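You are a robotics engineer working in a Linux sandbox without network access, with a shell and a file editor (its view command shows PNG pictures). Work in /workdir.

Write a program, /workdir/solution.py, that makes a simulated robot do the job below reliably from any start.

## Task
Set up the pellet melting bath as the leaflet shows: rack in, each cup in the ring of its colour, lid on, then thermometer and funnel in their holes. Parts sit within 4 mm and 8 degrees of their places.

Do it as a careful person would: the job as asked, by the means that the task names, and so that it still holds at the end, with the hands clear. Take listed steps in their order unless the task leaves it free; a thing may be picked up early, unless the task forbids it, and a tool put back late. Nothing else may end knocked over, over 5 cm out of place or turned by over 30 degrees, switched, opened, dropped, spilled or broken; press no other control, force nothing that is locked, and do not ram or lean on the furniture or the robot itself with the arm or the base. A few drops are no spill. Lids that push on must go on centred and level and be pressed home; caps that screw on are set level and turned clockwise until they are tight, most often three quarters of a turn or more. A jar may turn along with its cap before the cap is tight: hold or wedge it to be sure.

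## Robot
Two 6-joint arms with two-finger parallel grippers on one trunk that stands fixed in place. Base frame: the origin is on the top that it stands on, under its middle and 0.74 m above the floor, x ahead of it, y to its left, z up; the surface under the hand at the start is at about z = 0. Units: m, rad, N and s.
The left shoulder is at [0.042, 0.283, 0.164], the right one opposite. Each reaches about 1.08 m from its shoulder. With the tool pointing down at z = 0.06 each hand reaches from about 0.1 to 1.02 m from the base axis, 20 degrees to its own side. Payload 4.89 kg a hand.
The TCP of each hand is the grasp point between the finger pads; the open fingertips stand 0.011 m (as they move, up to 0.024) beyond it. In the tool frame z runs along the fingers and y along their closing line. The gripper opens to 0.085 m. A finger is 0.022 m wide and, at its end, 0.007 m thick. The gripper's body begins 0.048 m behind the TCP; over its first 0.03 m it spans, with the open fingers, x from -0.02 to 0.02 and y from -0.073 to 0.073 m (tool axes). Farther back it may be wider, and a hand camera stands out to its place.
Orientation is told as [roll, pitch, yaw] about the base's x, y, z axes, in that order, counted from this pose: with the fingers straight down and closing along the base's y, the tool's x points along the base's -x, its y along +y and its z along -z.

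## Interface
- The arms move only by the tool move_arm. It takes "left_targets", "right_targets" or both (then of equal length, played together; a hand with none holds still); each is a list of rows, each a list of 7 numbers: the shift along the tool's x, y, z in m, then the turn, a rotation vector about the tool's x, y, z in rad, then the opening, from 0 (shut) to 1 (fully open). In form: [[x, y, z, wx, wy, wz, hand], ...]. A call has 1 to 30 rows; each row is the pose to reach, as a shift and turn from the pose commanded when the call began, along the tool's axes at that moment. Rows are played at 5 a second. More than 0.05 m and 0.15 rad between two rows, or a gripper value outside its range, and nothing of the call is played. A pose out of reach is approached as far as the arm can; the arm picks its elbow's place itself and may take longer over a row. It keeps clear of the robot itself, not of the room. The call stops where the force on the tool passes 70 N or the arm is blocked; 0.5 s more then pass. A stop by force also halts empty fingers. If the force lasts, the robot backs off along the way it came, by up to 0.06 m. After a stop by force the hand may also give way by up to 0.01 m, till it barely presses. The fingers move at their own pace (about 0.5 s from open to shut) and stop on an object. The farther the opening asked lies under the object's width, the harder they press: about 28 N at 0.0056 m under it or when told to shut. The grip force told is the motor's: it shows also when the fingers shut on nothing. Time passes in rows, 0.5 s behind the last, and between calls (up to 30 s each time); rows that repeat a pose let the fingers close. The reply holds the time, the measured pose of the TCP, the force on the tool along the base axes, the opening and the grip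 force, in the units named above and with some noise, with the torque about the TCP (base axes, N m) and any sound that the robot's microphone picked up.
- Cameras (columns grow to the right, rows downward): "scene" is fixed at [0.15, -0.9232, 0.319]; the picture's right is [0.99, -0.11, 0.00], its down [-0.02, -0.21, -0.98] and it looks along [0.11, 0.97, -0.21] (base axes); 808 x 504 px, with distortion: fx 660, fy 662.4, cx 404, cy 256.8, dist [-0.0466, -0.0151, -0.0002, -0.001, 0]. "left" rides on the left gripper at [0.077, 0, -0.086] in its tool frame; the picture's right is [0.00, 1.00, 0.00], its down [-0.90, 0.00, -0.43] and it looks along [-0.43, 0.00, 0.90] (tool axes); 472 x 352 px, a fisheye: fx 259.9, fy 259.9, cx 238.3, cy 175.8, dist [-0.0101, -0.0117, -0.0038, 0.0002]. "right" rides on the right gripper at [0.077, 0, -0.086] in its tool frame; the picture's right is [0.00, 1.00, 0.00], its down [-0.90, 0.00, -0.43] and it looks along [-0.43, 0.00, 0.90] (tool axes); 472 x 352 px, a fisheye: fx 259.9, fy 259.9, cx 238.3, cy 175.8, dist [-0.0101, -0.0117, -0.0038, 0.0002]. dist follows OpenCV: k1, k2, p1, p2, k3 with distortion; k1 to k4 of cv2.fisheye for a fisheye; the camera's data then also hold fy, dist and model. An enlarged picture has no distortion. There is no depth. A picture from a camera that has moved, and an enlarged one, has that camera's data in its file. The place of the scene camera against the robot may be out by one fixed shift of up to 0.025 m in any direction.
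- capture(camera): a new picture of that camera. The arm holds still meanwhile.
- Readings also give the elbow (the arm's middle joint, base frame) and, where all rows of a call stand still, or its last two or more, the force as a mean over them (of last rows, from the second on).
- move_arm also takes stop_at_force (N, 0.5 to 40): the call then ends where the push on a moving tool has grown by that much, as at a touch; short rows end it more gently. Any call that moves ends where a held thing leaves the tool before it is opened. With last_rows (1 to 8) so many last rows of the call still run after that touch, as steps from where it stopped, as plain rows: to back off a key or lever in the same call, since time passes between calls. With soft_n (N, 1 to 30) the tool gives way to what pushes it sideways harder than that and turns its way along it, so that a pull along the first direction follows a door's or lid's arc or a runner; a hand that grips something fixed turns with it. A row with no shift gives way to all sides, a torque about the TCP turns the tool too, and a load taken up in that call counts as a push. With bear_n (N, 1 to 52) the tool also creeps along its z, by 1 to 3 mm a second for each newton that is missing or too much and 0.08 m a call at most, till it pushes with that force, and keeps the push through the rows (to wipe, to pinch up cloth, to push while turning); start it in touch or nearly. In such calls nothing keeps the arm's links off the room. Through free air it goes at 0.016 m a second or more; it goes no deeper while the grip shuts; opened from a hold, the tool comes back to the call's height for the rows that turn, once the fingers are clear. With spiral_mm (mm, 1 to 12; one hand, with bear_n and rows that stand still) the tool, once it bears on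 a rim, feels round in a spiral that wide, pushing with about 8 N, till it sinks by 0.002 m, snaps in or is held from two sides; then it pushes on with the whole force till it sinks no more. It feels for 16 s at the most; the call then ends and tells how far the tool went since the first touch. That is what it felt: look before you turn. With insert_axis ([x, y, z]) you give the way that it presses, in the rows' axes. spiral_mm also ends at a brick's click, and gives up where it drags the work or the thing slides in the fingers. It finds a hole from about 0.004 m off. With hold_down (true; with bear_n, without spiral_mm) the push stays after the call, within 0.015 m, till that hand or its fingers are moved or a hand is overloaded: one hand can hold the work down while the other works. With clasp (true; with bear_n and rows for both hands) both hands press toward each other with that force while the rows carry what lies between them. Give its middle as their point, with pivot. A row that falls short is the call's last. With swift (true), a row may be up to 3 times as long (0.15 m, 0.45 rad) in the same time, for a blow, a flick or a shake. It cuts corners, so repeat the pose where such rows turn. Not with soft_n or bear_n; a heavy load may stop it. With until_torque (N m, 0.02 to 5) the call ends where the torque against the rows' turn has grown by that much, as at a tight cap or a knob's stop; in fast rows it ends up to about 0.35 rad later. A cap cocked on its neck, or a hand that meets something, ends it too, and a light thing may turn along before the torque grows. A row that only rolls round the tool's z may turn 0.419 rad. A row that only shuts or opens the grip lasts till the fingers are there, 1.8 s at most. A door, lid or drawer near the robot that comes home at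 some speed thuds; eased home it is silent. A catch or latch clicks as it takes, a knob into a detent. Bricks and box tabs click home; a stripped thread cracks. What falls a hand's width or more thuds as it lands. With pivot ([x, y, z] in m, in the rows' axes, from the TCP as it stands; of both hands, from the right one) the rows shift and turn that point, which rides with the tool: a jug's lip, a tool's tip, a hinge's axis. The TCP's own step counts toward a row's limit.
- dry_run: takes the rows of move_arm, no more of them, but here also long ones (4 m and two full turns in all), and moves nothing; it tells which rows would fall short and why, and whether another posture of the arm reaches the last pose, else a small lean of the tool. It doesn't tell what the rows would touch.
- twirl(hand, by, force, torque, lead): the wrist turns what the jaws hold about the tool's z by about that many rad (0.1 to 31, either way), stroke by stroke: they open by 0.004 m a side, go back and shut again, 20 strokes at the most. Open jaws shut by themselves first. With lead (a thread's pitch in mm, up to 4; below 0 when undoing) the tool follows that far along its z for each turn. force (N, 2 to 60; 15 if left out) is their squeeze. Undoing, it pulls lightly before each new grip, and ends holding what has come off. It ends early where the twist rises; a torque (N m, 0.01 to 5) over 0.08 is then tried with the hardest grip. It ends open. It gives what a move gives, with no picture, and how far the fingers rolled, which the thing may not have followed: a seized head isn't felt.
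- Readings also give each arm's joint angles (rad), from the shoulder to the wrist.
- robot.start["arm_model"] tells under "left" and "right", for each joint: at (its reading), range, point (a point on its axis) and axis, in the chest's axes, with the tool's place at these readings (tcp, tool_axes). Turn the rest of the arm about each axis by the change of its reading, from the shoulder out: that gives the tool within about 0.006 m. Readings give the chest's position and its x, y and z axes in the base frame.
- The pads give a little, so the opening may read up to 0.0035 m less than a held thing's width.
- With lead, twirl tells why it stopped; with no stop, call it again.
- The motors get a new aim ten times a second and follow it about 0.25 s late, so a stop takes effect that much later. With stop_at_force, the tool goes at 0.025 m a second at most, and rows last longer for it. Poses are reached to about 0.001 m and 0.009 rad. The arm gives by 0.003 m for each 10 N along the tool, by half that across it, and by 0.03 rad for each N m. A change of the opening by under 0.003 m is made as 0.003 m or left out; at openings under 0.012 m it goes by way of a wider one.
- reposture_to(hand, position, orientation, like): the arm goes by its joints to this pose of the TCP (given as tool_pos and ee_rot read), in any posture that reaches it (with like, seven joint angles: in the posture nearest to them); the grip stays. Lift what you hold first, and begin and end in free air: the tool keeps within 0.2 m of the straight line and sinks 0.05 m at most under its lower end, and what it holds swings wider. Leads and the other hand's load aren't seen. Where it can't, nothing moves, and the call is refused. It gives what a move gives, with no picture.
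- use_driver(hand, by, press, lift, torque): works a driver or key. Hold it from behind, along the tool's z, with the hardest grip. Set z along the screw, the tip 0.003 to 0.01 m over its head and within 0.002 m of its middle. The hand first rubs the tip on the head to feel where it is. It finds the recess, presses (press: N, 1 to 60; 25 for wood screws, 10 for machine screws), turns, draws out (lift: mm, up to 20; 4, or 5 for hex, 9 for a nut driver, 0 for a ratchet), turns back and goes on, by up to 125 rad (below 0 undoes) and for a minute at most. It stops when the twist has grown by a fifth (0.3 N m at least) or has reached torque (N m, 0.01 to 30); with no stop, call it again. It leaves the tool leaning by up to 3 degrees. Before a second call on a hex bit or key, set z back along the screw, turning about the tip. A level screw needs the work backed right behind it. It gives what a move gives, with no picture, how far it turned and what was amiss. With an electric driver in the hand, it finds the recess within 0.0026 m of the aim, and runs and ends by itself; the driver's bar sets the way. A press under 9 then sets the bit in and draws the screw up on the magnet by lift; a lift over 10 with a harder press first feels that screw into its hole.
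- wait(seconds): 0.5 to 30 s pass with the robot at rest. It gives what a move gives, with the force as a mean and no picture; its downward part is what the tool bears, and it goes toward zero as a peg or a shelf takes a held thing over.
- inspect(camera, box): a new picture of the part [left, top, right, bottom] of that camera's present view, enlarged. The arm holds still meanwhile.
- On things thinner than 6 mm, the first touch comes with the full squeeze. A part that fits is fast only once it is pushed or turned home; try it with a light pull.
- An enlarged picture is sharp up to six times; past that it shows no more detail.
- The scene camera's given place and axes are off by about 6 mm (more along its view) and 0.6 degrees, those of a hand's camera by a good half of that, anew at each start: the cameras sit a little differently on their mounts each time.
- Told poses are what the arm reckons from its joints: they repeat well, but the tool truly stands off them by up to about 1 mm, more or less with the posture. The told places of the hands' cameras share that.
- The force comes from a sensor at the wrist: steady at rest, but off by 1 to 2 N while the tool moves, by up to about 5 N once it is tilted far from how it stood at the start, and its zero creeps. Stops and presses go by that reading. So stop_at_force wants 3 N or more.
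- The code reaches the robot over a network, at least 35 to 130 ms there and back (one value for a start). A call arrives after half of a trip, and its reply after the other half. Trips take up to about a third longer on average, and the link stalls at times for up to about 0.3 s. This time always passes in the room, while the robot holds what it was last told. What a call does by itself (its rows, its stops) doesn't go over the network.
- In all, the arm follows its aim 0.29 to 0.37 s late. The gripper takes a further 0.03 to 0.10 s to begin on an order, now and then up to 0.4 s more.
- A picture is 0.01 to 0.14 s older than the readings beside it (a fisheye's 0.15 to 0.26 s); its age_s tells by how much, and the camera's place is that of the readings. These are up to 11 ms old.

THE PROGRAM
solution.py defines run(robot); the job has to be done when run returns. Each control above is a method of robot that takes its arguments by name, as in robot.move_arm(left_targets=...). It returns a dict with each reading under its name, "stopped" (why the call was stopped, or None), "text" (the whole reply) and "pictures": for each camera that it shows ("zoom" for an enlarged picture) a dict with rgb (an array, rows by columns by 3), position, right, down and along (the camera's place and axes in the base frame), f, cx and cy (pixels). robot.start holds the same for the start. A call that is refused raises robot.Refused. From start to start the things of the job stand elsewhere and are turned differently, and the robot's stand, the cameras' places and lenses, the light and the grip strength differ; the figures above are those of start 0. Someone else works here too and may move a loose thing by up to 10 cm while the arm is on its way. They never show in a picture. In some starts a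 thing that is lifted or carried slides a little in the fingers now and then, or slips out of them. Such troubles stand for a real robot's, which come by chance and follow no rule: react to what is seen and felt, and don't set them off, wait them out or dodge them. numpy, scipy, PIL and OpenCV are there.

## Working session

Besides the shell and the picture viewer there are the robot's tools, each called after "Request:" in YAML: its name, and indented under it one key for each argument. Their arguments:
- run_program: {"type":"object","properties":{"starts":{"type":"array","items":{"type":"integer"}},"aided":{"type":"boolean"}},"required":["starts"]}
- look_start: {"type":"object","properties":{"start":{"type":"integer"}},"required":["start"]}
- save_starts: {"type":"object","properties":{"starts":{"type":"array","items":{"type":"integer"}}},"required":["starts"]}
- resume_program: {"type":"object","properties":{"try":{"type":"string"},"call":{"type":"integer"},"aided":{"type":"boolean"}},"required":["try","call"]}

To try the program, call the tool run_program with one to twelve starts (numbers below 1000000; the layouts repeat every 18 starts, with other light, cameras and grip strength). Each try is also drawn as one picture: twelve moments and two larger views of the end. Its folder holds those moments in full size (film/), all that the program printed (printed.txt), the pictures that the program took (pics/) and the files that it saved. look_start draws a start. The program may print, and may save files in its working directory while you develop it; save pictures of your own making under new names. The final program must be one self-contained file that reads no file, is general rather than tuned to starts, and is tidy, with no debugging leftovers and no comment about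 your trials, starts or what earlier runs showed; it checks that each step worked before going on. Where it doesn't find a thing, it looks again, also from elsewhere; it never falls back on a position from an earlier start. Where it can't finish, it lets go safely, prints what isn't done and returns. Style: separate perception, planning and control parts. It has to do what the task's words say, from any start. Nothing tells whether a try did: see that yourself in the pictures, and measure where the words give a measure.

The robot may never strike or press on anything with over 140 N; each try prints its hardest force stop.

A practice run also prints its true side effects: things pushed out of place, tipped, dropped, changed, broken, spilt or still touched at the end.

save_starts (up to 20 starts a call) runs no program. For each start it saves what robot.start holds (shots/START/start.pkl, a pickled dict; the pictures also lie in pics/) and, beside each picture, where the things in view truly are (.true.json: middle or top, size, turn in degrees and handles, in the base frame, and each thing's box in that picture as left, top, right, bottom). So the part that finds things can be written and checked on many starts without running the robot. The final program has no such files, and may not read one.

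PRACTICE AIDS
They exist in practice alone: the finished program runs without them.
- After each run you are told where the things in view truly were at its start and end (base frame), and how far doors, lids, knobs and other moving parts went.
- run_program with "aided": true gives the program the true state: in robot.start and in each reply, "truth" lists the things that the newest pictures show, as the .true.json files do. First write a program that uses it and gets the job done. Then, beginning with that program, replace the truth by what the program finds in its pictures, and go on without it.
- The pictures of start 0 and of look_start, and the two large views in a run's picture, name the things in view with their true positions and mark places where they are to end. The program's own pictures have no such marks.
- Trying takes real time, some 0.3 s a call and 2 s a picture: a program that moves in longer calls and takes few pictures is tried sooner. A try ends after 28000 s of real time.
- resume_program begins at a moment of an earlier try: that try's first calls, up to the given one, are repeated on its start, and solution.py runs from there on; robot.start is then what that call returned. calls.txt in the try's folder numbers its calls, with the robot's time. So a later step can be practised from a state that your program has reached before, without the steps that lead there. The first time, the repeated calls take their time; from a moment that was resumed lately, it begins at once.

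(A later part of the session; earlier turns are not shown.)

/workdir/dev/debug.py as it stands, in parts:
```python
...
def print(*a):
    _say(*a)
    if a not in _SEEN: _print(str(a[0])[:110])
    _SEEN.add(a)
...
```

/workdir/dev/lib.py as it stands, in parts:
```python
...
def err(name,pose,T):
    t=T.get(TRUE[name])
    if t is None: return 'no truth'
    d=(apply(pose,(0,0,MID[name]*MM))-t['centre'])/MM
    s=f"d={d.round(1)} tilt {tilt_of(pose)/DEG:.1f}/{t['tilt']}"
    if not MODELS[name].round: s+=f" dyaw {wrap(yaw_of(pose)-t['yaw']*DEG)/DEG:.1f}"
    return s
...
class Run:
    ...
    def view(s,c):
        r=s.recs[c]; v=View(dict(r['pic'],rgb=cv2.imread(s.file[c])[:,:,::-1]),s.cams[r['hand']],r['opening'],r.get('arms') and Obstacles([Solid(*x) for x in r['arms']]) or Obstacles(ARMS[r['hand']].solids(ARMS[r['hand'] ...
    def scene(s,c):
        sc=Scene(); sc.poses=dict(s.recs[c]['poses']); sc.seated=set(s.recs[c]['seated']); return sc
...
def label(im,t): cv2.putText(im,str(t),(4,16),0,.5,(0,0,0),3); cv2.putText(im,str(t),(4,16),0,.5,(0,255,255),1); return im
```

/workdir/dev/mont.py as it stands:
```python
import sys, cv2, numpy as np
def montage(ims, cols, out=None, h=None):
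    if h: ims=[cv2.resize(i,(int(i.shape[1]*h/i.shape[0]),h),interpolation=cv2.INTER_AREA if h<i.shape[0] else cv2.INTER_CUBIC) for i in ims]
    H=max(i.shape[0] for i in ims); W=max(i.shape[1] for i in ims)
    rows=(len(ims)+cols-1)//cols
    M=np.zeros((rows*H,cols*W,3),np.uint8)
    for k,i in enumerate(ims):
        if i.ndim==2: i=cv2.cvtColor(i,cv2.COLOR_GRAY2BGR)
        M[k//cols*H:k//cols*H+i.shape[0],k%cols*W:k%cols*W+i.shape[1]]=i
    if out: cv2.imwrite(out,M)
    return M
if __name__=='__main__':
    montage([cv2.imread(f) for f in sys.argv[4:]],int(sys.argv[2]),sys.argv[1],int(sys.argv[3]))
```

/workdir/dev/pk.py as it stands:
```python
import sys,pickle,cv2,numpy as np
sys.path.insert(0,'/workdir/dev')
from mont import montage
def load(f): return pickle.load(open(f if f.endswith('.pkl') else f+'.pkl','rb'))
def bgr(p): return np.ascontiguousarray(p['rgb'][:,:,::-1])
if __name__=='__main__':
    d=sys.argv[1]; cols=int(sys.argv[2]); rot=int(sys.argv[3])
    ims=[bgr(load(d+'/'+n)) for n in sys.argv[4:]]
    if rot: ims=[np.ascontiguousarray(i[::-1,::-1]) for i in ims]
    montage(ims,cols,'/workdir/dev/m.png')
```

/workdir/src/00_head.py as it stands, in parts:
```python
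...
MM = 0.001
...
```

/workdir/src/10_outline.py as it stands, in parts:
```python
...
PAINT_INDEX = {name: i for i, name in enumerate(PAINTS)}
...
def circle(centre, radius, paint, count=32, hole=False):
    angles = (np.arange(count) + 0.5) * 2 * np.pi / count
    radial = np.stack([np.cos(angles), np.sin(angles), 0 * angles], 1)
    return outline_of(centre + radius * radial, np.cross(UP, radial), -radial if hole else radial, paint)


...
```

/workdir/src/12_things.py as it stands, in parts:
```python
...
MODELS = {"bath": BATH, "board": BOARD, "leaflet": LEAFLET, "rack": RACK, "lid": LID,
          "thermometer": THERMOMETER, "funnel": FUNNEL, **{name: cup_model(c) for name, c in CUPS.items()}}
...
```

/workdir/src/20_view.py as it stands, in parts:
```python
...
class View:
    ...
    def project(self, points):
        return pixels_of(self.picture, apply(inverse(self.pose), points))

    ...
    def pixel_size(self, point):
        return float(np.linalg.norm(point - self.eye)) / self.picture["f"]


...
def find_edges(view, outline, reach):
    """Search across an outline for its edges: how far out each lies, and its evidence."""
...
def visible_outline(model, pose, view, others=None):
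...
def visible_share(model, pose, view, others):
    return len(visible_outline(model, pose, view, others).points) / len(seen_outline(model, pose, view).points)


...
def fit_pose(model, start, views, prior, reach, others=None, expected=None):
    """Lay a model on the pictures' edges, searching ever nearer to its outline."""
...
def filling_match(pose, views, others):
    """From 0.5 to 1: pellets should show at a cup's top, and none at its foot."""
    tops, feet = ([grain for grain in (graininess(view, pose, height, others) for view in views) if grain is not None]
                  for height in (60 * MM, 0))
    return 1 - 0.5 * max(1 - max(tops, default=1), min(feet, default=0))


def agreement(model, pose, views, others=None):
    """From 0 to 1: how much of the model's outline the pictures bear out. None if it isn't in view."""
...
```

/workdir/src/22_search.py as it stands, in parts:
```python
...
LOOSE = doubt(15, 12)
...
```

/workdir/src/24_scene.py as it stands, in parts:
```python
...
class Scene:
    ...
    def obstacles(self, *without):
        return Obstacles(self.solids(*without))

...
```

```bash
cd /workdir && awk '/left the tool/{f=1} f&&n++<14' runs/016_start14/log.txt | cut -c1-200; for s in 0 1 2 4 7 8 9 12 16; do echo == $s; grep -E "TRUTH|extra|Setback|REHEARSAL|stopped|NONE|stage|press|NOT FOUND|gone" runs/016_start$s/log.txt | cut -c1-170; done
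```

```text
[91|24|225]    stopped: stopped in row 9 (right hand): the held thing left the tool; the commanded pose is now the measured one
[91|24|225] Setback: the right arm didn't get through: stopped in row 9 (right hand): the held thing left the tool; the commanded pose is now the measured one
[110|27|252]  search yellow cup [0.34, 0.21, 0.14] err=[-0.8  0.3  2.9] tilt 83.1/83
[118|28|264]  study yellow cup False err=[-0.3  0.7 -0.7] tilt 82.7/83
[124|29|274]  study yellow cup False err=[-0.2  0.6 -1.2] tilt 82.9/83
[124|29|274]  found yellow cup False 
[124|29|274] Setback: not in sight: yellow cup
[151|32|313]  search yellow cup [0.41, 0.09] err=[0.3 0.8 2.6] tilt 77.3/83
[159|33|325]  study yellow cup False err=[-0.3  0.6 -0.6] tilt 82.2/83
[159|33|325]  found yellow cup False 
[159|33|325] Setback: not in sight: yellow cup
[178|36|351]  search yellow cup [0.36, 0.21, 0.13] err=[-0.9  0.8  2.2] tilt 84.4/83
[186|37|364]  study yellow cup False err=[-0.4  0.7 -0.5] tilt 82.8/83
[192|38|373]  study yellow cup False err=[-0.6  0.5 -0.7] tilt 82.2/83
== 0
[90|26|222]  REHEARSAL FAILED at pick [ 212.1 -411.1   69.8] [ -0.  -0. -10.]
[91|28|227]  REHEARSAL FAILED at pick [ 212.1 -411.1   69.8] [ -0.  -0. -10.]
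[226|47|490] PLAN thermometer left stage [305.6 180.   11.3] w=38 lean=90 open=60 cost=4.18 (1.19,0.13)
== 1
[81|21|199]    TRUTH MOVED yellow pellet cup [0.453, -0.018, 0.03] 0 -> [0.469, 0.049, 0.03] 0
[82|21|200] Setback: the yellow cup isn't where it should be
[238|41|477] PLAN thermometer right stage [261.5 381.5   2.3] w=38 lean=90 open=60 cost=6.32 (1.45,1.43)
[241|41|482]  REHEARSAL FAILED at pick [205.  359.1  36.8] [  0.   -0.4 -10. ]
[241|45|491] PLAN thermometer right stage [300.  365.6   2.3] w=38 lean=-90 open=60 cost=6.83 (1.68,1.66)
[242|45|493]  REHEARSAL FAILED at pick [205.  359.1  36.8] [  0.   -0.4 -10. ]
[242|50|506] PLAN thermometer left stage [300.  365.6   2.3] w=11 lean=-90 open=18 cost=6.86 (1.87,0.26)
[253|56|541] PLAN thermometer right stage [325.6 420.    2.3] w=38 lean=75 open=60 cost=12.04 (7.17,1.48)
[256|56|547]  REHEARSAL FAILED at pick [206.  363.3  37.8] [ 0.1 -1.7 -9.8]
[256|60|554] PLAN thermometer right stage [261.5 458.5   2.3] w=38 lean=-75 open=60 cost=12.47 (7.39,1.21)
[257|60|557]  REHEARSAL FAILED at pick [206.  363.3  37.8] [ 0.1 -1.7 -9.8]
[257|64|569] PLAN thermometer right stage [341.5 381.5   2.3] w=38 lean=90 open=60 cost=16.27 (11.41,1.37)
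[258|65|572]  REHEARSAL FAILED at pick [206.2 358.6  38. ] [ -0.    0.9 -10. ]
[258|69|577] PLAN thermometer right stage [300.  365.6   2.3] w=38 lean=-90 open=60 cost=16.80 (11.63,1.66)
[259|69|580]  REHEARSAL FAILED at pick [206.2 358.6  38. ] [ -0.    0.9 -10. ]
[259|73|590] PLAN thermometer right stage [145.6 440.    2.3] w=38 lean=75 open=60 cost=23.41 (18.81,1.41)
[260|73|594]  REHEARSAL FAILED at pick [206.  362.6  33.8] [ 0.1 -1.7 -9.8]
[260|77|600] PLAN thermometer right stage [261.5 458.5   2.3] w=38 lean=-75 open=60 cost=23.82 (19.04,1.21)
[261|77|603]  REHEARSAL FAILED at pick [206.  362.6  33.8] [ 0.1 -1.7 -9.8]
[261|82|613] PLAN thermometer right stage [341.5 381.5   2.3] w=38 lean=90 open=60 cost=28.16 (23.31,1.37)
[262|82|616]  REHEARSAL FAILED at pick [206.2 358.6  38. ] [ -0.    0.9 -10. ]
[262|86|623] PLAN thermometer right stage [300.  365.6   2.3] w=38 lean=-90 open=60 cost=28.69 (23.53,1.66)
[263|86|626]  REHEARSAL FAILED at pick [206.2 358.6  38. ] [ -0.    0.9 -10. ]
[263|90|631] PLAN thermometer right stage [325.6 420.    2.3] w=38 lean=75 open=60 cost=35.26 (30.39,1.48)
[264|90|634]  REHEARSAL FAILED at pick [206.  363.3  37.8] [ 0.1 -1.7 -9.8]
[264|94|644] PLAN thermometer right stage [261.5 458.5   2.3] w=38 lean=-75 open=60 cost=35.69 (30.61,1.21)
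[265|94|647]  REHEARSAL FAILED at pick [206.  363.3  37.8] [ 0.1 -1.7 -9.8]
[265|99|656] PLAN thermometer right stage [341.5 381.5   2.3] w=38 lean=90 open=60 cost=40.09 (35.24,1.37)
[266|99|659]  REHEARSAL FAILED at pick [206.2 358.6  38. ] [ -0.    0.9 -10. ]
[266|104|673] PLAN thermometer right stage [300.  365.6   2.3] w=38 lean=-90 open=60 cost=40.62 (35.46,1.66)
[267|104|677]  REHEARSAL FAILED at pick [206.2 358.6  38. ] [ -0.    0.9 -10. ]
[267|111|687] PLAN funnel left stage [302.  382.    5.9] w=50 lean=15 open=72 cost=2.74 (0.17,0.72)
[292|118|746] PLAN thermometer right stage [285.6 280.   11.3] w=38 lean=75 open=60 cost=45.49 (41.96,0.77)
[295|118|754]  REHEARSAL FAILED at pick [206.  362.6  33.8] [ 0.1 -1.7 -9.8]
[295|122|762] PLAN thermometer right stage [301.5 318.5  11.3] w=38 lean=-75 open=60 cost=46.02 (42.19,0.72)
[296|123|765]  REHEARSAL FAILED at pick [206.  362.6  33.8] [ 0.1 -1.7 -9.8]
[296|127|772] PLAN thermometer right stage [285.6 280.   11.3] w=38 lean=90 open=60 cost=51.23 (47.13,0.91)
[297|127|775]  REHEARSAL FAILED at pick [206.2 358.6  38. ] [ -0.    0.9 -10. ]
[297|132|781] PLAN thermometer right stage [301.5 318.5  11.3] w=38 lean=-90 open=60 cost=51.74 (47.35,0.87)
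[298|132|784]  REHEARSAL FAILED at pick [206.2 358.6  38. ] [ -0.    0.9 -10. ]
[298|136|788] PLAN thermometer right stage [285.6 280.   11.3] w=38 lean=75 open=60 cost=57.38 (53.86,0.77)
[299|136|791]  REHEARSAL FAILED at pick [206.  362.6  33.8] [ 0.1 -1.7 -9.8]
[299|140|796] PLAN thermometer right stage [301.5 318.5  11.3] w=38 lean=-75 open=60 cost=57.92 (54.09,0.72)
[300|140|799]  REHEARSAL FAILED at pick [206.  362.6  33.8] [ 0.1 -1.7 -9.8]
[300|144|803] PLAN thermometer right stage [285.6 280.   11.3] w=38 lean=90 open=60 cost=63.12 (59.03,0.91)
[301|144|806]  REHEARSAL FAILED at pick [206.2 358.6  38. ] [ -0.    0.9 -10. ]
[301|148|811] PLAN thermometer right stage [301.5 318.5  11.3] w=38 lean=-90 open=60 cost=63.64 (59.25,0.87)
[302|148|814]  REHEARSAL FAILED at pick [206.2 358.6  38. ] [ -0.    0.9 -10. ]
[302|152|821] PLAN thermometer right stage [285.6 280.   11.3] w=38 lean=75 open=60 cost=68.72 (64.90,0.77)
[303|152|824]  REHEARSAL FAILED at pick [206.  363.3  37.8] [ 0.1 -1.7 -9.8]
[303|156|828] PLAN thermometer right stage [301.5 318.5  11.3] w=38 lean=-75 open=60 cost=69.25 (65.13,0.72)
[304|156|831]  REHEARSAL FAILED at pick [206.  363.3  37.8] [ 0.1 -1.7 -9.8]
[304|161|836] PLAN thermometer right stage [285.6 280.   11.3] w=38 lean=90 open=60 cost=75.05 (70.96,0.91)
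[305|161|838]  REHEARSAL FAILED at pick [206.2 358.6  38. ] [ -0.    0.9 -10. ]
[305|165|846] PLAN thermometer right stage [301.5 318.5  11.3] w=38 lean=-90 open=60 cost=75.57 (71.18,0.87)
[306|166|849]  REHEARSAL FAILED at pick [206.2 358.6  38. ] [ -0.    0.9 -10. ]
[306|166|849] Setback: there is no safe way to move the thermometer
[341|176|896] PLAN thermometer left stage [240.  485.6   2.3] w=11 lean=-90 open=18 cost=6.84 (1.83,0.30)
[347|181|915] PLAN thermometer right stage [285.6 280.   11.3] w=38 lean=75 open=60 cost=76.69 (73.16,0.77)
[350|181|921]  REHEARSAL FAILED at pick [204.8 362.2  32.4] [ 0.1 -1.9 -9.8]
[350|186|928] PLAN thermometer right stage [301.5 318.5  11.3] w=38 lean=-75 open=60 cost=77.21 (73.39,0.72)
[351|187|931]  REHEARSAL FAILED at pick [204.8 362.2  32.4] [ 0.1 -1.9 -9.8]
[351|191|936] PLAN thermometer right stage [285.6 280.   11.3] w=38 lean=75 open=60 cost=84.69 (81.16,0.77)
[352|191|938]  REHEARSAL FAILED at pick [204.8 362.2  32.4] [ 0.1 -1.9 -9.8]
[352|195|946] PLAN thermometer right stage [301.5 318.5  11.3] w=38 lean=-75 open=60 cost=85.21 (81.39,0.72)
[353|195|949]  REHEARSAL FAILED at pick [204.8 362.2  32.4] [ 0.1 -1.9 -9.8]
[353|200|955] PLAN thermometer right stage [285.6 280.   11.3] w=38 lean=90 open=60 cost=89.92 (85.83,0.91)
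[354|200|958]  REHEARSAL FAILED at pick [205.  358.3  36.6] [ -0.    0.7 -10. ]
[354|204|963] PLAN thermometer right stage [301.5 318.5  11.3] w=38 lean=-90 open=60 cost=90.43 (86.05,0.87)
[355|204|965]  REHEARSAL FAILED at pick [205.  358.3  36.6] [ -0.    0.7 -10. ]
[355|208|969] PLAN thermometer right stage [285.6 280.   11.3] w=38 lean=75 open=60 cost=96.58 (93.06,0.77)
[356|208|972]  REHEARSAL FAILED at pick [204.8 362.2  32.4] [ 0.1 -1.9 -9.8]
[356|213|978] PLAN thermometer right stage [301.5 318.5  11.3] w=38 lean=-75 open=60 cost=97.11 (93.28,0.72)
[357|213|981]  REHEARSAL FAILED at pick [204.8 362.2  32.4] [ 0.1 -1.9 -9.8]
[357|217|988] PLAN thermometer right stage [285.6 280.   11.3] w=38 lean=90 open=60 cost=101.82 (97.72,0.91)
[358|218|990]  REHEARSAL FAILED at pick [205.  358.3  36.6] [ -0.    0.7 -10. ]
[358|222|995] PLAN thermometer right stage [301.5 318.5  11.3] w=38 lean=-90 open=60 cost=102.33 (97.94,0.87)
[359|222|998]  REHEARSAL FAILED at pick [205.  358.3  36.6] [ -0.    0.7 -10. ]
[359|227|1004] PLAN thermometer right stage [285.6 280.   11.3] w=38 lean=75 open=60 cost=108.28 (104.45,0.77)
[360|227|1006]  REHEARSAL FAILED at pick [204.8 363.   36.4] [ 0.1 -1.9 -9.8]
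[360|231|1011] PLAN thermometer right stage [301.5 318.5  11.3] w=38 lean=-75 open=60 cost=108.81 (104.68,0.72)
[361|231|1014]  REHEARSAL FAILED at pick [204.8 363.   36.4] [ 0.1 -1.9 -9.8]
[361|231|1014] Setback: there is no safe way to move the thermometer
[388|239|1048] PLAN thermometer left stage [240.  485.6   2.3] w=11 lean=-90 open=18 cost=6.79 (1.78,0.30)
[394|244|1061] PLAN thermometer right stage [285.6 280.   11.3] w=38 lean=90 open=60 cost=113.36 (109.26,0.91)
[397|244|1066]  REHEARSAL FAILED at pick [205.8 358.5  37.1] [ -0.    0.8 -10. ]
[397|248|1071] PLAN thermometer right stage [301.5 318.5  11.3] w=38 lean=-90 open=60 cost=113.87 (109.48,0.87)
[398|248|1073]  REHEARSAL FAILED at pick [205.8 358.5  37.1] [ -0.    0.8 -10. ]
[398|252|1077] PLAN thermometer right stage [285.6 280.   11.3] w=38 lean=75 open=60 cost=121.28 (117.46,0.77)
[399|252|1080]  REHEARSAL FAILED at pick [205.6 363.2  36.9] [ 0.1 -1.8 -9.8]
[399|256|1084] PLAN thermometer right stage [301.5 318.5  11.3] w=38 lean=-75 open=60 cost=121.81 (117.68,0.72)
[400|256|1086]  REHEARSAL FAILED at pick [205.6 363.2  36.9] [ 0.1 -1.8 -9.8]
[400|260|1092] PLAN thermometer right stage [285.6 280.   11.3] w=38 lean=90 open=60 cost=125.29 (121.19,0.91)
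[401|260|1094]  REHEARSAL FAILED at pick [205.8 358.5  37.1] [ -0.    0.8 -10. ]
[401|265|1101] PLAN thermometer right stage [301.5 318.5  11.3] w=38 lean=-90 open=60 cost=125.80 (121.41,0.87)
[402|265|1104]  REHEARSAL FAILED at pick [205.8 358.5  37.1] [ -0.    0.8 -10. ]
[402|269|1109] PLAN thermometer right stage [285.6 280.   11.3] w=38 lean=75 open=60 cost=132.57 (129.05,0.77)
[403|269|1111]  REHEARSAL FAILED at pick [205.7 362.5  33. ] [ 0.1 -1.8 -9.8]
[403|274|1118] PLAN thermometer right stage [301.5 318.5  11.3] w=38 lean=-75 open=60 cost=133.10 (129.27,0.72)
[404|274|1121]  REHEARSAL FAILED at pick [205.7 362.5  33. ] [ 0.1 -1.8 -9.8]
[404|279|1126] PLAN thermometer right stage [285.6 280.   11.3] w=38 lean=90 open=60 cost=137.18 (133.09,0.91)
[405|279|1129]  REHEARSAL FAILED at pick [205.8 358.5  37.1] [ -0.    0.8 -10. ]
[405|283|1134] PLAN thermometer right stage [301.5 318.5  11.3] w=38 lean=-90 open=60 cost=137.69 (133.31,0.87)
[406|283|1136]  REHEARSAL FAILED at pick [205.8 358.5  37.1] [ -0.    0.8 -10. ]
[406|287|1141] PLAN thermometer right stage [285.6 280.   11.3] w=38 lean=75 open=60 cost=144.47 (140.94,0.77)
[407|287|1143]  REHEARSAL FAILED at pick [205.7 362.5  33. ] [ 0.1 -1.8 -9.8]
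[407|292|1148] PLAN thermometer right stage [301.5 318.5  11.3] w=38 lean=-75 open=60 cost=145.00 (141.17,0.72)
[408|292|1151]  REHEARSAL FAILED at pick [205.7 362.5  33. ] [ 0.1 -1.8 -9.8]
[408|292|1151] Setback: there is no safe way to move the thermometer
[443|301|1193] PLAN thermometer left stage [240.  485.6   2.3] w=11 lean=-90 open=23 cost=6.51 (1.54,0.30)
[449|305|1205] PLAN thermometer right stage [285.6 280.   11.3] w=11 lean=-90 open=18 cost=7.33 (2.06,0.89)
[458|309|1221] PLAN thermometer right stage [285.6 280.   11.3] w=38 lean=90 open=60 cost=147.98 (143.89,0.91)
== 2
[227|41|484]  REHEARSAL FAILED at pick [207.8 273.7  35.3] [-0.5 -3.9 -9.2]
[227|45|494] PLAN thermometer right stage [261.5 281.5   2.3] w=38 lean=90 open=60 cost=5.86 (1.29,1.09)
[228|46|497]  REHEARSAL FAILED at pick [206.6 264.6  36.6] [ 0.1  1.1 -9.9]
[228|50|508] PLAN thermometer right stage [261.5 358.5   2.3] w=38 lean=-75 open=60 cost=5.89 (1.24,0.88)
[229|50|511]  REHEARSAL FAILED at pick [207.2 269.3  36.6] [-0.2 -1.5 -9.9]
[229|57|539] PLAN thermometer left stage [261.5 281.5   2.3] w=11 lean=-90 open=18 cost=6.36 (1.37,0.28)
[241|58|556] Setback: the hand met something on its way to the thermometer
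[262|67|597] PLAN thermometer left stage [261.5 281.5   2.3] w=38 lean=-105 open=60 cost=6.10 (1.16,1.29)
[268|75|620] PLAN thermometer right stage [325.6 320.    2.3] w=11 lean=-90 open=18 cost=7.61 (1.91,1.00)
== 4
[150|32|371]    TRUTH MOVED white pellet cup [0.175, -0.38, 0.039] 0 -> [0.194, -0.344, 0.039] 0
[151|32|373] Setback: the white cup isn't where it should be
== 7
[111|32|270] PLAN black cup right stage [298.8 -61.2  27.6] w=38 lean=105 open=60 cost=6.45 (0.78,0.59)
[261|54|572] PLAN thermometer left stage [261.5 258.5   2.3] w=38 lean=75 open=60 cost=4.36 (0.83,0.06)
== 8
[126|26|286]    stopped: stopped in row 8 (left hand): the held thing left the tool; the commanded pose is now the measured one
[126|26|286] Setback: the left arm didn't get through: stopped in row 8 (left hand): the held thing left the tool; the commanded pose is now the measured one
[176|33|378]  REHEARSAL FAILED at pick [ 155.9 -330.7   68.6] [-1.3 -4.8 -8.7]
[255|47|547] PLAN thermometer left stage [241.5 418.5   2.3] w=11 lean=-90 open=33 cost=5.84 (0.81,0.24)
[263|47|559]  gone funnel err=[-1.3 -0.3 -2.4] tilt 0.1/0
[263|47|559] Setback: something has moved: funnel
[284|53|591] PLAN thermometer left stage [241.5 418.5   2.3] w=11 lean=-90 open=33 cost=6.41 (1.35,0.24)
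[290|53|600]  gone funnel err=[-1.3 -0.3 -2.4] tilt 0.1/0
[290|53|600] Setback: something has moved: funnel
[311|59|634] PLAN thermometer left stage [241.5 418.5   2.3] w=11 lean=-90 open=33 cost=6.95 (1.92,0.24)
[317|60|643]  gone funnel err=[-1.3 -0.3 -2.4] tilt 0.1/0
[317|60|643] Setback: something has moved: funnel
[338|65|675] PLAN thermometer left stage [225.6 380.    2.3] w=5 lean=75 open=17 cost=6.60 (1.78,0.69)
[339|65|679]  REHEARSAL FAILED at pick [212.1 289.5  38.4] [-4.1 -2.5 -8.8]
[339|73|697] PLAN thermometer right stage [225.6 380.    2.3] w=11 lean=-90 open=33 cost=7.35 (1.39,1.26)
[408|80|883]    stopped: stopped in row 3 (left hand): it sank and bears again, or is held from two sides; the commanded pose is now the measured one
[408|80|883]    extra {'the left tool went since the first touch': [-0.003, 0.0032, -0.0665]}
[408|80|883]  press (10, 3) {'spiral_mm': 4} stopped in row 3 (left hand): it sank and bears again, or is held from two sides; the commanded pose is now the measured one
== 9
[78|21|207]  gone white cup err=[-0.2 -0.6 -0.1] tilt 0.0/0
[78|21|207] Setback: something has moved: white cup
[231|41|499] PLAN thermometer left stage [241.5 301.5   2.3] w=16 lean=90 open=38 cost=5.72 (1.18,0.65)
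[239|44|516] PLAN thermometer left stage [241.5 301.5   2.3] w=16 lean=-90 open=38 cost=6.00 (1.33,0.78)
[247|45|530]    TRUTH MOVED dial thermometer [0.169, 0.293, 0.011] 79 -> [0.188, 0.377, 0.011] 79
[248|45|532] Setback: the thermometer isn't where it should be
[275|55|582] PLAN thermometer right stage [145.6 340.    2.3] w=38 lean=75 open=60 cost=6.25 (1.78,1.08)
[278|55|589]  REHEARSAL FAILED at pick [200.9 418.6  35.5] [-2.6 -0.3 -9.6]
[278|59|600] PLAN thermometer left stage [161.5 381.5   2.3] w=11 lean=-90 open=33 cost=6.45 (0.45,0.96)
== 12
== 16
[141|30|313]  REHEARSAL FAILED at pick [ 204.6 -382.9   69.7] [ -0.  -0. -10.]
[142|33|326]  REHEARSAL FAILED at pick [ 204.6 -382.9   69.7] [ -0.  -0. -10.]
[212|42|457]    stopped: stopped in row 6 (right hand): the held thing left the tool; the commanded pose is now the measured one
[212|42|457]    extra {'heard': 'thud'}
[212|42|457] Setback: the right arm didn't get through: stopped in row 6 (right hand): the held thing left the tool; the commanded pose is now the measured one
[261|51|537]  REHEARSAL FAILED at pick [211.  244.4  40.8] [ 0.  -3.3 -9.4]
[261|57|560] PLAN thermometer left stage [261.5 281.5   2.3] w=38 lean=75 open=60 cost=4.01 (0.85,0.06)
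[343|68|773] Setback: the thermometer doesn't go in
```

```bash
cd /workdir && export OMP_NUM_THREADS=1 OPENBLAS_NUM_THREADS=1 && cat dev/show.py; cat src/20_view.py
```

```text
exec(open('/workdir/dev/lib.py').read())
R=Run(sys.argv[1]); ims=[]
for a in sys.argv[3:]:
    c,*n=a.split(':'); v=R.view(int(c)); im=bgr(v.picture).copy()
    for k in n:
        k=[m for m in MODELS if m.startswith(k)][0]; im=draw(MODELS[k],v.rec['poses'][k],v,1,im,others=R.scene(v.call).obstacles(k))
    ims.append(label(im,c))
montage(ims,int(sys.argv[2]),'/workdir/dev/m.png')

# ======================================================================================
# Perception
# ======================================================================================

def pixels_of(picture, local):
    """Where points in a camera's own frame show in its picture."""
    if picture.get("model") == "fisheye":
        radius = np.maximum(np.hypot(local[..., 0], local[..., 1]), 1e-9)
        angle = np.minimum(np.arctan2(radius, local[..., 2]), 1.3)
        scale = angle * np.polyval([*picture["dist"][::-1], 1], angle ** 2) / radius
    else:
        scale = 1 / np.maximum(local[..., 2], 1e-6)
    focal = picture["f"], picture.get("fy", picture["f"])
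    return local[..., :2] * scale[..., None] * focal + (picture["cx"], picture["cy"])


class Camera:
    """A hand's camera and what is learnt about it: how it really sits, and its colour cast."""

    def __init__(self, picture):
        self.lens = picture
        self.mount = np.eye(4)
        self.grey = np.full(3, 128.0)

    def box_around(self, tool, points):
        """A square part of the picture that holds the points; None if it would be most of the picture."""
        pixels = pixels_of(self.lens, apply(inverse(tool @ CAMERA_IN_TOOL @ self.mount), points))
        size = np.array(self.lens["rgb"].shape[1::-1])
        low, high = np.clip(pixels.min(0) - 14, 0, size), np.clip(pixels.max(0) + 14, 0, size)
        side = max(*(high - low), size[0] / 6)
        corner = np.clip((low + high - side) / 2, 0, size - side)
        return [int(v) for v in (*corner, *(corner + side))] if side < 0.85 * size[1] else None

    def balance(self, views):
        """Take the colour of the table, the commonest grey in wide views, as the standard."""
        pixels = np.vstack([cv2.blur(view.picture["rgb"], (5, 5))[view.free > 0] for view in views]).astype(float)
        pixels = pixels[(pixels.max(1) > 35) & (pixels.max(1) < 240)]
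        cast = np.ones(3)
        for limit in (0.35, 0.2, 0.12):
            even = pixels / cast
            grey = pixels[np.ptp(even, axis=1) < limit * even.max(1)]
            cast = np.median(grey / grey.mean(1, keepdims=True), 0)
        self.grey = cast * np.percentile(grey.mean(1), 40)


def paint_share(hsv, paint):
    """How well colours match a paint, from 0 to 1."""
    share = 1.0
    for k, (a, b, c, d) in enumerate(PAINTS[paint]):
        x = hsv[..., k]
        share = share * np.clip(np.minimum((x - a) / (b - a), (d - x) / (d - c)), 0, 1)
    return share


class View:
    """One picture, with the means to look up points of the room in it."""

    def __init__(self, picture, camera, opening, arms):
        self.picture, self.camera, self.opening, self.arms = picture, camera, opening, arms
        axes = np.stack([picture[k] for k in ("right", "down", "along")], 1)
        self.told = pose_of(picture["position"], Rotation.from_matrix(axes).as_matrix())
        self.fisheye = picture.get("model") == "fisheye"
        self.size = picture["rgb"].shape[1::-1]
        self.develop()

    def develop(self):
        """Take out the colour cast; keep colours for edge finding and the paints' shares."""
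        raw = cv2.GaussianBlur(self.picture["rgb"].astype(np.float32), (0, 0), 0.7)
        glare = np.clip((raw.min(2, keepdims=True) - 215) / 30, 0, 1)
        rgb = raw / self.camera.grey.astype(np.float32)
        self.rgb = rgb + glare * (rgb.mean(2, keepdims=True) - rgb)
        hsv = cv2.cvtColor(self.rgb, cv2.COLOR_RGB2HSV)
        hsv[..., 0] -= 360 * (hsv[..., 0] > 300)
        hsv[..., 1] *= hsv[..., 2] / (hsv[..., 2] + 0.04)
        self.shares = np.stack([paint_share(hsv, paint) for paint in PAINTS], 2).astype(np.float32)
        self.free = self.clear_of_fingers()

    def clear_of_fingers(self):
        """The pixels that show the room: not the hand itself, the frame's edge or the lens's dark corners."""
        free = np.zeros(self.size[::-1], np.uint8)
        free[1:-1, 1:-1] = 1
        if self.fisheye:
            rows, columns = np.indices(free.shape)
            free[np.hypot(columns - self.picture["cx"], rows - self.picture["cy"]) > self.picture["f"]] = 0
        tool = self.told @ inverse(CAMERA_IN_TOOL)
        for piece in finger_pieces(self.opening):
            pixels = np.clip(self.project(apply(tool, piece)), -9999, 9999).astype(np.int32)
            cv2.fillConvexPoly(free, cv2.convexHull(pixels), 0)
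        return cv2.erode(free, np.ones((5, 5), np.uint8))

    @property
    def pose(self):
        return self.told @ self.camera.mount

    @property
    def eye(self):
        return self.pose[:3, 3]

    def project(self, points):
        return pixels_of(self.picture, apply(inverse(self.pose), points))

    def cells(self, points):
        """Row and column of the pixel that shows each point."""
        pixels = np.clip(np.rint(self.project(points)), 0, np.subtract(self.size, 1)).astype(int)
        return pixels[..., 1], pixels[..., 0]

    def sees(self, points):
        return self.free[self.cells(points)] > 0

    def colours(self, points):
        pixels = self.project(points).astype(np.float32)
        flat = pixels.reshape(-1, pixels.shape[-2], 2)
        found = cv2.remap(self.rgb, flat, None, cv2.INTER_CUBIC, borderMode=cv2.BORDER_REPLICATE)
        return found.reshape(*pixels.shape[:-1], 3)

    def pixel_size(self, point):
        return float(np.linalg.norm(point - self.eye)) / self.picture["f"]


def colour_step(a, b):
    """How much two colours differ, relative to their brightness; hue counts double."""
    change = a - b
    grey = change.mean(-1, keepdims=True)
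    size = np.sqrt(grey[..., 0] ** 2 + 4 * ((change - grey) ** 2).mean(-1))
    return size / (0.25 + 0.375 * (a + b).mean(-1))


def edge_evidence(step, inside, outside, paint):
    """From 0 to 1: is there an edge, and does the right paint end at it?"""
    match = 0.12 + 0.88 * inside * (1 - EXCLUSIVE[paint] * outside)
    return step ** 2 / (step ** 2 + 0.1 ** 2) * match


def seen_outline(model, pose, view):
    """A model's outline in the base frame; outward is square to the edge and to the sight line."""
    local = model.outline(apply(inverse(pose), view.eye))
    points, along = apply(pose, local.points), local.along @ pose[:3, :3].T
    across = unit(np.cross(along, points - view.eye))
    side = np.sign(np.sum(across * (local.outward @ pose[:3, :3].T), 1))
    return Outline(points, along, across * side[:, None], local.paint)


def edge_profiles(view, outline, count, step):
    """Slope of the colour and evidence of an edge at count steps to both sides of an outline."""
    pixel = view.pixel_size(outline.points.mean(0))
    gap = int(np.clip(round(1.5 * pixel / step), 1, 3))
    offsets = np.arange(-count - 2 * gap, count + 2 * gap + 1) * step
    samples = outline.points[:, None] + offsets[:, None] * outline.outward[:, None]
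    colours = sum(view.colours(samples + k * pixel * outline.along[:, None]) for k in (-1.5, 0, 1.5)) / 3
    shares = view.shares[(*view.cells(samples), outline.paint[:, None])]

    def near(values, shift):
        return values[:, 2 * gap + shift:len(offsets) - 2 * gap + shift]

    slope = np.linalg.norm(near(colours, 1) - near(colours, -1), axis=-1)
    inside = np.maximum(near(shares, -gap), near(shares, -2 * gap))
    return slope, edge_evidence(colour_step(near(colours, -gap), near(colours, gap)), inside,
                                near(shares, 2 * gap), outline.paint[:, None])


def find_edges(view, outline, reach):
    """Search across an outline for its edges: how far out each lies, and its evidence."""
    step = max(0.5 * view.pixel_size(outline.points.mean(0)), reach / 16)
    count = max(round(reach / step), 3)
    slope, evidence = edge_profiles(view, outline, count, step)
    stem = outline.paint == PAINT_INDEX["steel"]
    if stem.any():
        # The shiny stem has streaks, so an edge of it counts only together with the opposite one.
        opposite = subset(outline._replace(points=outline.points - STEM_WIDTH * outline.outward), stem)
        far_slope, far_evidence = edge_profiles(view, opposite, count, step)
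        slope[stem], evidence[stem] = np.sqrt(slope[stem] * far_slope), np.sqrt(evidence[stem] * far_evidence)
    evidence[:, [0, -1]] = 0
    evidence[:, 1:-1] *= (slope[:, 1:-1] >= slope[:, :-2]) & (slope[:, 1:-1] > slope[:, 2:])
    places = np.arange(-count, count + 1)
    merit = evidence * (0.5 + 0.5 * slope / (slope.max(1, keepdims=True) + 1e-9))
    best = np.clip(np.argmax(merit * np.exp(-0.7 * (places / count) ** 2), 1), 1, 2 * count - 1)
    rows = np.arange(len(best))
    before, peak, after = (slope[rows, best + k] for k in (-1, 0, 1))
    fraction = np.clip(0.5 * (after - before) / np.maximum(2 * peak - before - after, 1e-9), -0.5, 0.5)
    return (places[best] + fraction) * step, evidence[rows, best]


def visible_outline(model, pose, view, others=None):
    outline = seen_outline(model, pose, view)
    outline = subset(outline, view.sees(outline.points))
    for obstacles in (others, view.arms):
        if obstacles and len(outline.points):
            outline = subset(outline, ~obstacles.hide(outline.points, view.eye))
    return outline


def visible_share(model, pose, view, others):
    return len(visible_outline(model, pose, view, others).points) / len(seen_outline(model, pose, view).points)


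def lever_rows(outline, about):
    return np.hstack([outline.outward, np.cross(outline.points - about, outline.outward)])


def edge_weights(view, outline, evidence):
    """Neighbouring edges share their errors, so a picture counts as a limited number of them."""
    error = 0.3 * view.pixel_size(outline.points.mean(0)) + 0.1 * MM
    return evidence / error ** 2 * min(1.0, 40 / len(evidence))


def solve_robustly(rows, offsets, weights, scale, prior, pull):
    """Least squares that discounts stray edges; the prior draws the answer toward pull."""
    answer = np.zeros(rows.shape[1])
    for _ in range(4):
        trust = weights / (1 + ((offsets - rows @ answer) / scale) ** 2) ** 2
        answer = np.linalg.solve(rows.T @ (rows * trust[:, None]) + prior,
                                 rows.T @ (trust * offsets) + prior @ pull)
    return answer


def doubt(shift, turn_, axes=np.eye(3)):
    """A prior from the spreads of a pose along and about some axes, in millimetres and degrees."""
    prior = np.zeros((6, 6))
    for part, spread in ((slice(0, 3), np.multiply(shift, MM)), (slice(3, 6), np.multiply(turn_, DEG))):
        prior[part, part] = axes @ np.diag(np.ones(3) / spread ** 2) @ axes.T
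    return prior


def pose_gap(pose, wanted, centre):
    """Shift of a thing's point and turn that take it from pose to wanted."""
    return np.r_[apply(wanted, centre) - apply(pose, centre), turn_vector(wanted[:3, :3] @ pose[:3, :3].T)]


def stepped(pose, step, centre):
    return shifted(turned(pose, step[3:6], apply(pose, centre)), step[:3])


def fit_pose(model, start, views, prior, reach, others=None, expected=None):
    """Lay a model on the pictures' edges, searching ever nearer to its outline."""
    pose, expected = start, start if expected is None else expected
    finest = max(0.8 * MM, 1.5 * min(view.pixel_size(start[:3, 3]) for view in views))
    for reach in np.r_[np.geomspace(max(reach, finest), finest, 7), finest]:
        equations = []
        for view in views:
            outline = visible_outline(model, pose, view, others)
            if len(outline.points) >= 8:
                offsets, evidence = find_edges(view, outline, reach)
                equations.append((lever_rows(outline, apply(pose, model.mark)), offsets,
                                  edge_weights(view, outline, evidence)))
        if not equations:
            break
        step = solve_robustly(*map(np.concatenate, zip(*equations)), reach, prior,
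                              pose_gap(pose, expected, model.mark))
        pose = stepped(pose, step, model.mark)
    return pose


def graininess(view, pose, height, others):
    """From 0 to 1: how much a cup's end at that height looks like pellets. None if the view doesn't tell."""
    centre, outward = apply(pose, height * UP), pose[:3, 2] * (1 if height else -1)
    if (unit(view.eye - centre) @ outward < 0.4 or view.pixel_size(centre) > 1.1 * MM or not view.sees(centre)
            or any(obstacles.hide(centre[None], view.eye)[0] for obstacles in (others, view.arms) if obstacles)):
        return None
    grey = view.colours(apply(pose, grid_of(span(10, 0.7), span(10, 0.7), [height])[:, :, 0])).mean(2)
    bumps = cv2.GaussianBlur(grey, (0, 0), 0.8) - cv2.GaussianBlur(grey, (0, 0), 3)
    return float(np.clip(np.median(np.abs(bumps)) / (0.1 + grey.mean()) / 0.04, 0, 1))


def filling_match(pose, views, others):
    """From 0.5 to 1: pellets should show at a cup's top, and none at its foot."""
    tops, feet = ([grain for grain in (graininess(view, pose, height, others) for view in views) if grain is not None]
                  for height in (60 * MM, 0))
    return 1 - 0.5 * max(1 - max(tops, default=1), min(feet, default=0))


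def agreement(model, pose, views, others=None):
    """From 0 to 1: how much of the model's outline the pictures bear out. None if it isn't in view."""
    total = count = 0
    for view in views:
        outline = visible_outline(model, pose, view, others)
        if len(outline.points) >= 8:
            slack = 0.5 * MM + view.pixel_size(pose[:3, 3])
            offsets, evidence = find_edges(view, outline, 1.5 * slack)
            total += np.sum(evidence * np.exp(-0.5 * (offsets / slack) ** 2))
            count += max(len(offsets), 30)
    return total / count * (filling_match(pose, views, others) if model.filled else 1) if count else None


def calibrate(camera, views, bath):
    """Find how a camera sits on its hand from views of the bath; returns the bath's pose."""
    prior = np.zeros((12, 12))
    prior[:6, :6], prior[6:, 6:] = doubt((20, 20, 1), (0.2, 0.2, 10)), doubt((3, 3, 4), 0.3)
    expected = level_pose((*bath[:2, 3], BOARD_TOP), yaw_of(bath))
    for reach in np.array([12, 9, 7, 5, 4, 3, 2, 1.5, 1.2, 1.2]) * MM:
        equations = []
        for view in views:
            outline = visible_outline(BATH, bath, view)
            if reach > 3.5 * MM:
                outline = subset(outline, outline.paint == PAINT_INDEX["green"])
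            if len(outline.points) >= 8:
                offsets, evidence = find_edges(view, outline, reach)
                moved = lever_rows(outline, view.eye).reshape(-1, 2, 3) @ view.pose[:3, :3]
                equations.append((np.hstack([lever_rows(outline, apply(bath, BATH.mark)), -moved.reshape(-1, 6)]),
                                  offsets, edge_weights(view, outline, evidence)))
        pull = np.r_[pose_gap(bath, expected, BATH.mark), -camera.mount[:3, 3], -turn_vector(camera.mount[:3, :3])]
        step = solve_robustly(*map(np.concatenate, zip(*equations)), reach, prior, pull)
        bath = stepped(bath, step, BATH.mark)
        camera.mount = camera.mount @ pose_of(step[6:9], turn(step[9:]))
    return bath
```

```bash
cd /workdir && export OMP_NUM_THREADS=1 OPENBLAS_NUM_THREADS=1 && sed -n 1,50p src/10_outline.py | grep -n -A22 "PAINTS = " ; python - <<'E'
exec(open('/workdir/dev/lib.py').read())
R=Run('016_start14'); cs=[c for c in sorted(R.recs) if 110<c<125]; print(cs)
ims=[]
vs=[R.view(c) for c in cs]
sc=R.scene(cs[-1]); n='yellow cup'; m=MODELS[n]; oth=sc.obstacles(n); p=sc.poses[n]
p=fit_pose(m,p,vs,LOOSE,5*MM,oth); print(err(n,p,R.recs[cs[-1]]['truth']))
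for v in vs:
    print(v.call,agreement(m,p,[v],oth),filling_match(p,[v],oth),visible_share(m,p,v,oth))
    o=visible_outline(m,p,v,oth); off,ev=find_edges(v,o,1.5*(0.5*MM+v.pixel_size(p[:3,3])))
    im=bgr(v.picture).copy()
    for (x,y),e in zip(v.project(o.points),ev): cv2.circle(im,(int(x),int(y)),2,(0,int(255*e),int(255*(1-e))),-1)
    ims.append(label(cv2.resize(im,(400,400)),v.call))
    ims.append(cv2.resize(cv2.cvtColor((v.shares[...,PAINT_INDEX['yellow']]*255).astype(np.uint8),cv2.COLOR_GRAY2BGR),(400,400)))
montage(ims[:6],3,'/workdir/dev/m.png')
E
```

```text
9:PAINTS = {
10-    "green": ((48, 56, 85, 100), (0.22, 0.42, 2, 3), (0.10, 0.2, 9, 10)),
11-    "red": ((-25, -15, 6, 12), (0.25, 0.48, 2, 3), (0.15, 0.3, 9, 10)),
12-    "orange": ((0, 7, 20, 25), (0.35, 0.58, 2, 3), (0.35, 0.65, 9, 10)),
13-    "blue": ((190, 200, 225, 240), (0.30, 0.55, 2, 3), (0.08, 0.2, 9, 10)),
14-    "yellow": ((30, 36, 50, 57), (0.50, 0.70, 2, 3), (0.20, 0.4, 9, 10)),
15-    "brown": ((2, 11, 27, 34), (0.22, 0.42, 2, 3), (0.08, 0.16, 0.8, 1.15)),
16-    "wood": ((18, 25, 42, 50), (0.15, 0.28, 0.7, 0.85), (0.30, 0.55, 9, 10)),
17-    "black": (ANY, (-2, -1, 0.3, 0.55), (-2, -1, 0.42, 0.7)),
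18-    "white": (ANY, (-2, -1, 0.17, 0.32), (0.75, 1.25, 9, 10)),
19-    "pale": (ANY, (-2, -1, 0.33, 0.5), (0.45, 0.75, 9, 10)),
20-    "steel": (ANY, ANY, ANY),
21-    "plain": (ANY, ANY, ANY),
22-}
23-PAINT_INDEX = {name: i for i, name in enumerate(PAINTS)}
24-# How much it speaks against an edge that its paint goes on beyond it; greys are found all over the room.
25-EXCLUSIVE = np.array([{"black": 0.4, "white": 0.5, "pale": 0.1, "steel": 0.2, "plain": 0.2}.get(name, 0.8)
26-                      for name in PAINTS])
27-
28-# Points on edges, each with the edge's direction, its outer side and the paint inside it.
29-Outline = namedtuple("Outline", "points along outward paint")
30-
31-
[115, 118, 121, 124]
d=[-2.2 12.6 17.4] tilt 13.7/83
115 0.23334491845172217 0.5984639897942543 1.0
118 0.056529407471546195 0.6466387510299683 0.8918918918918919
121 0.23250909317544466 0.5898803696036339 1.0
124 0.15490137649783686 0.6387981176376343 1.0
```

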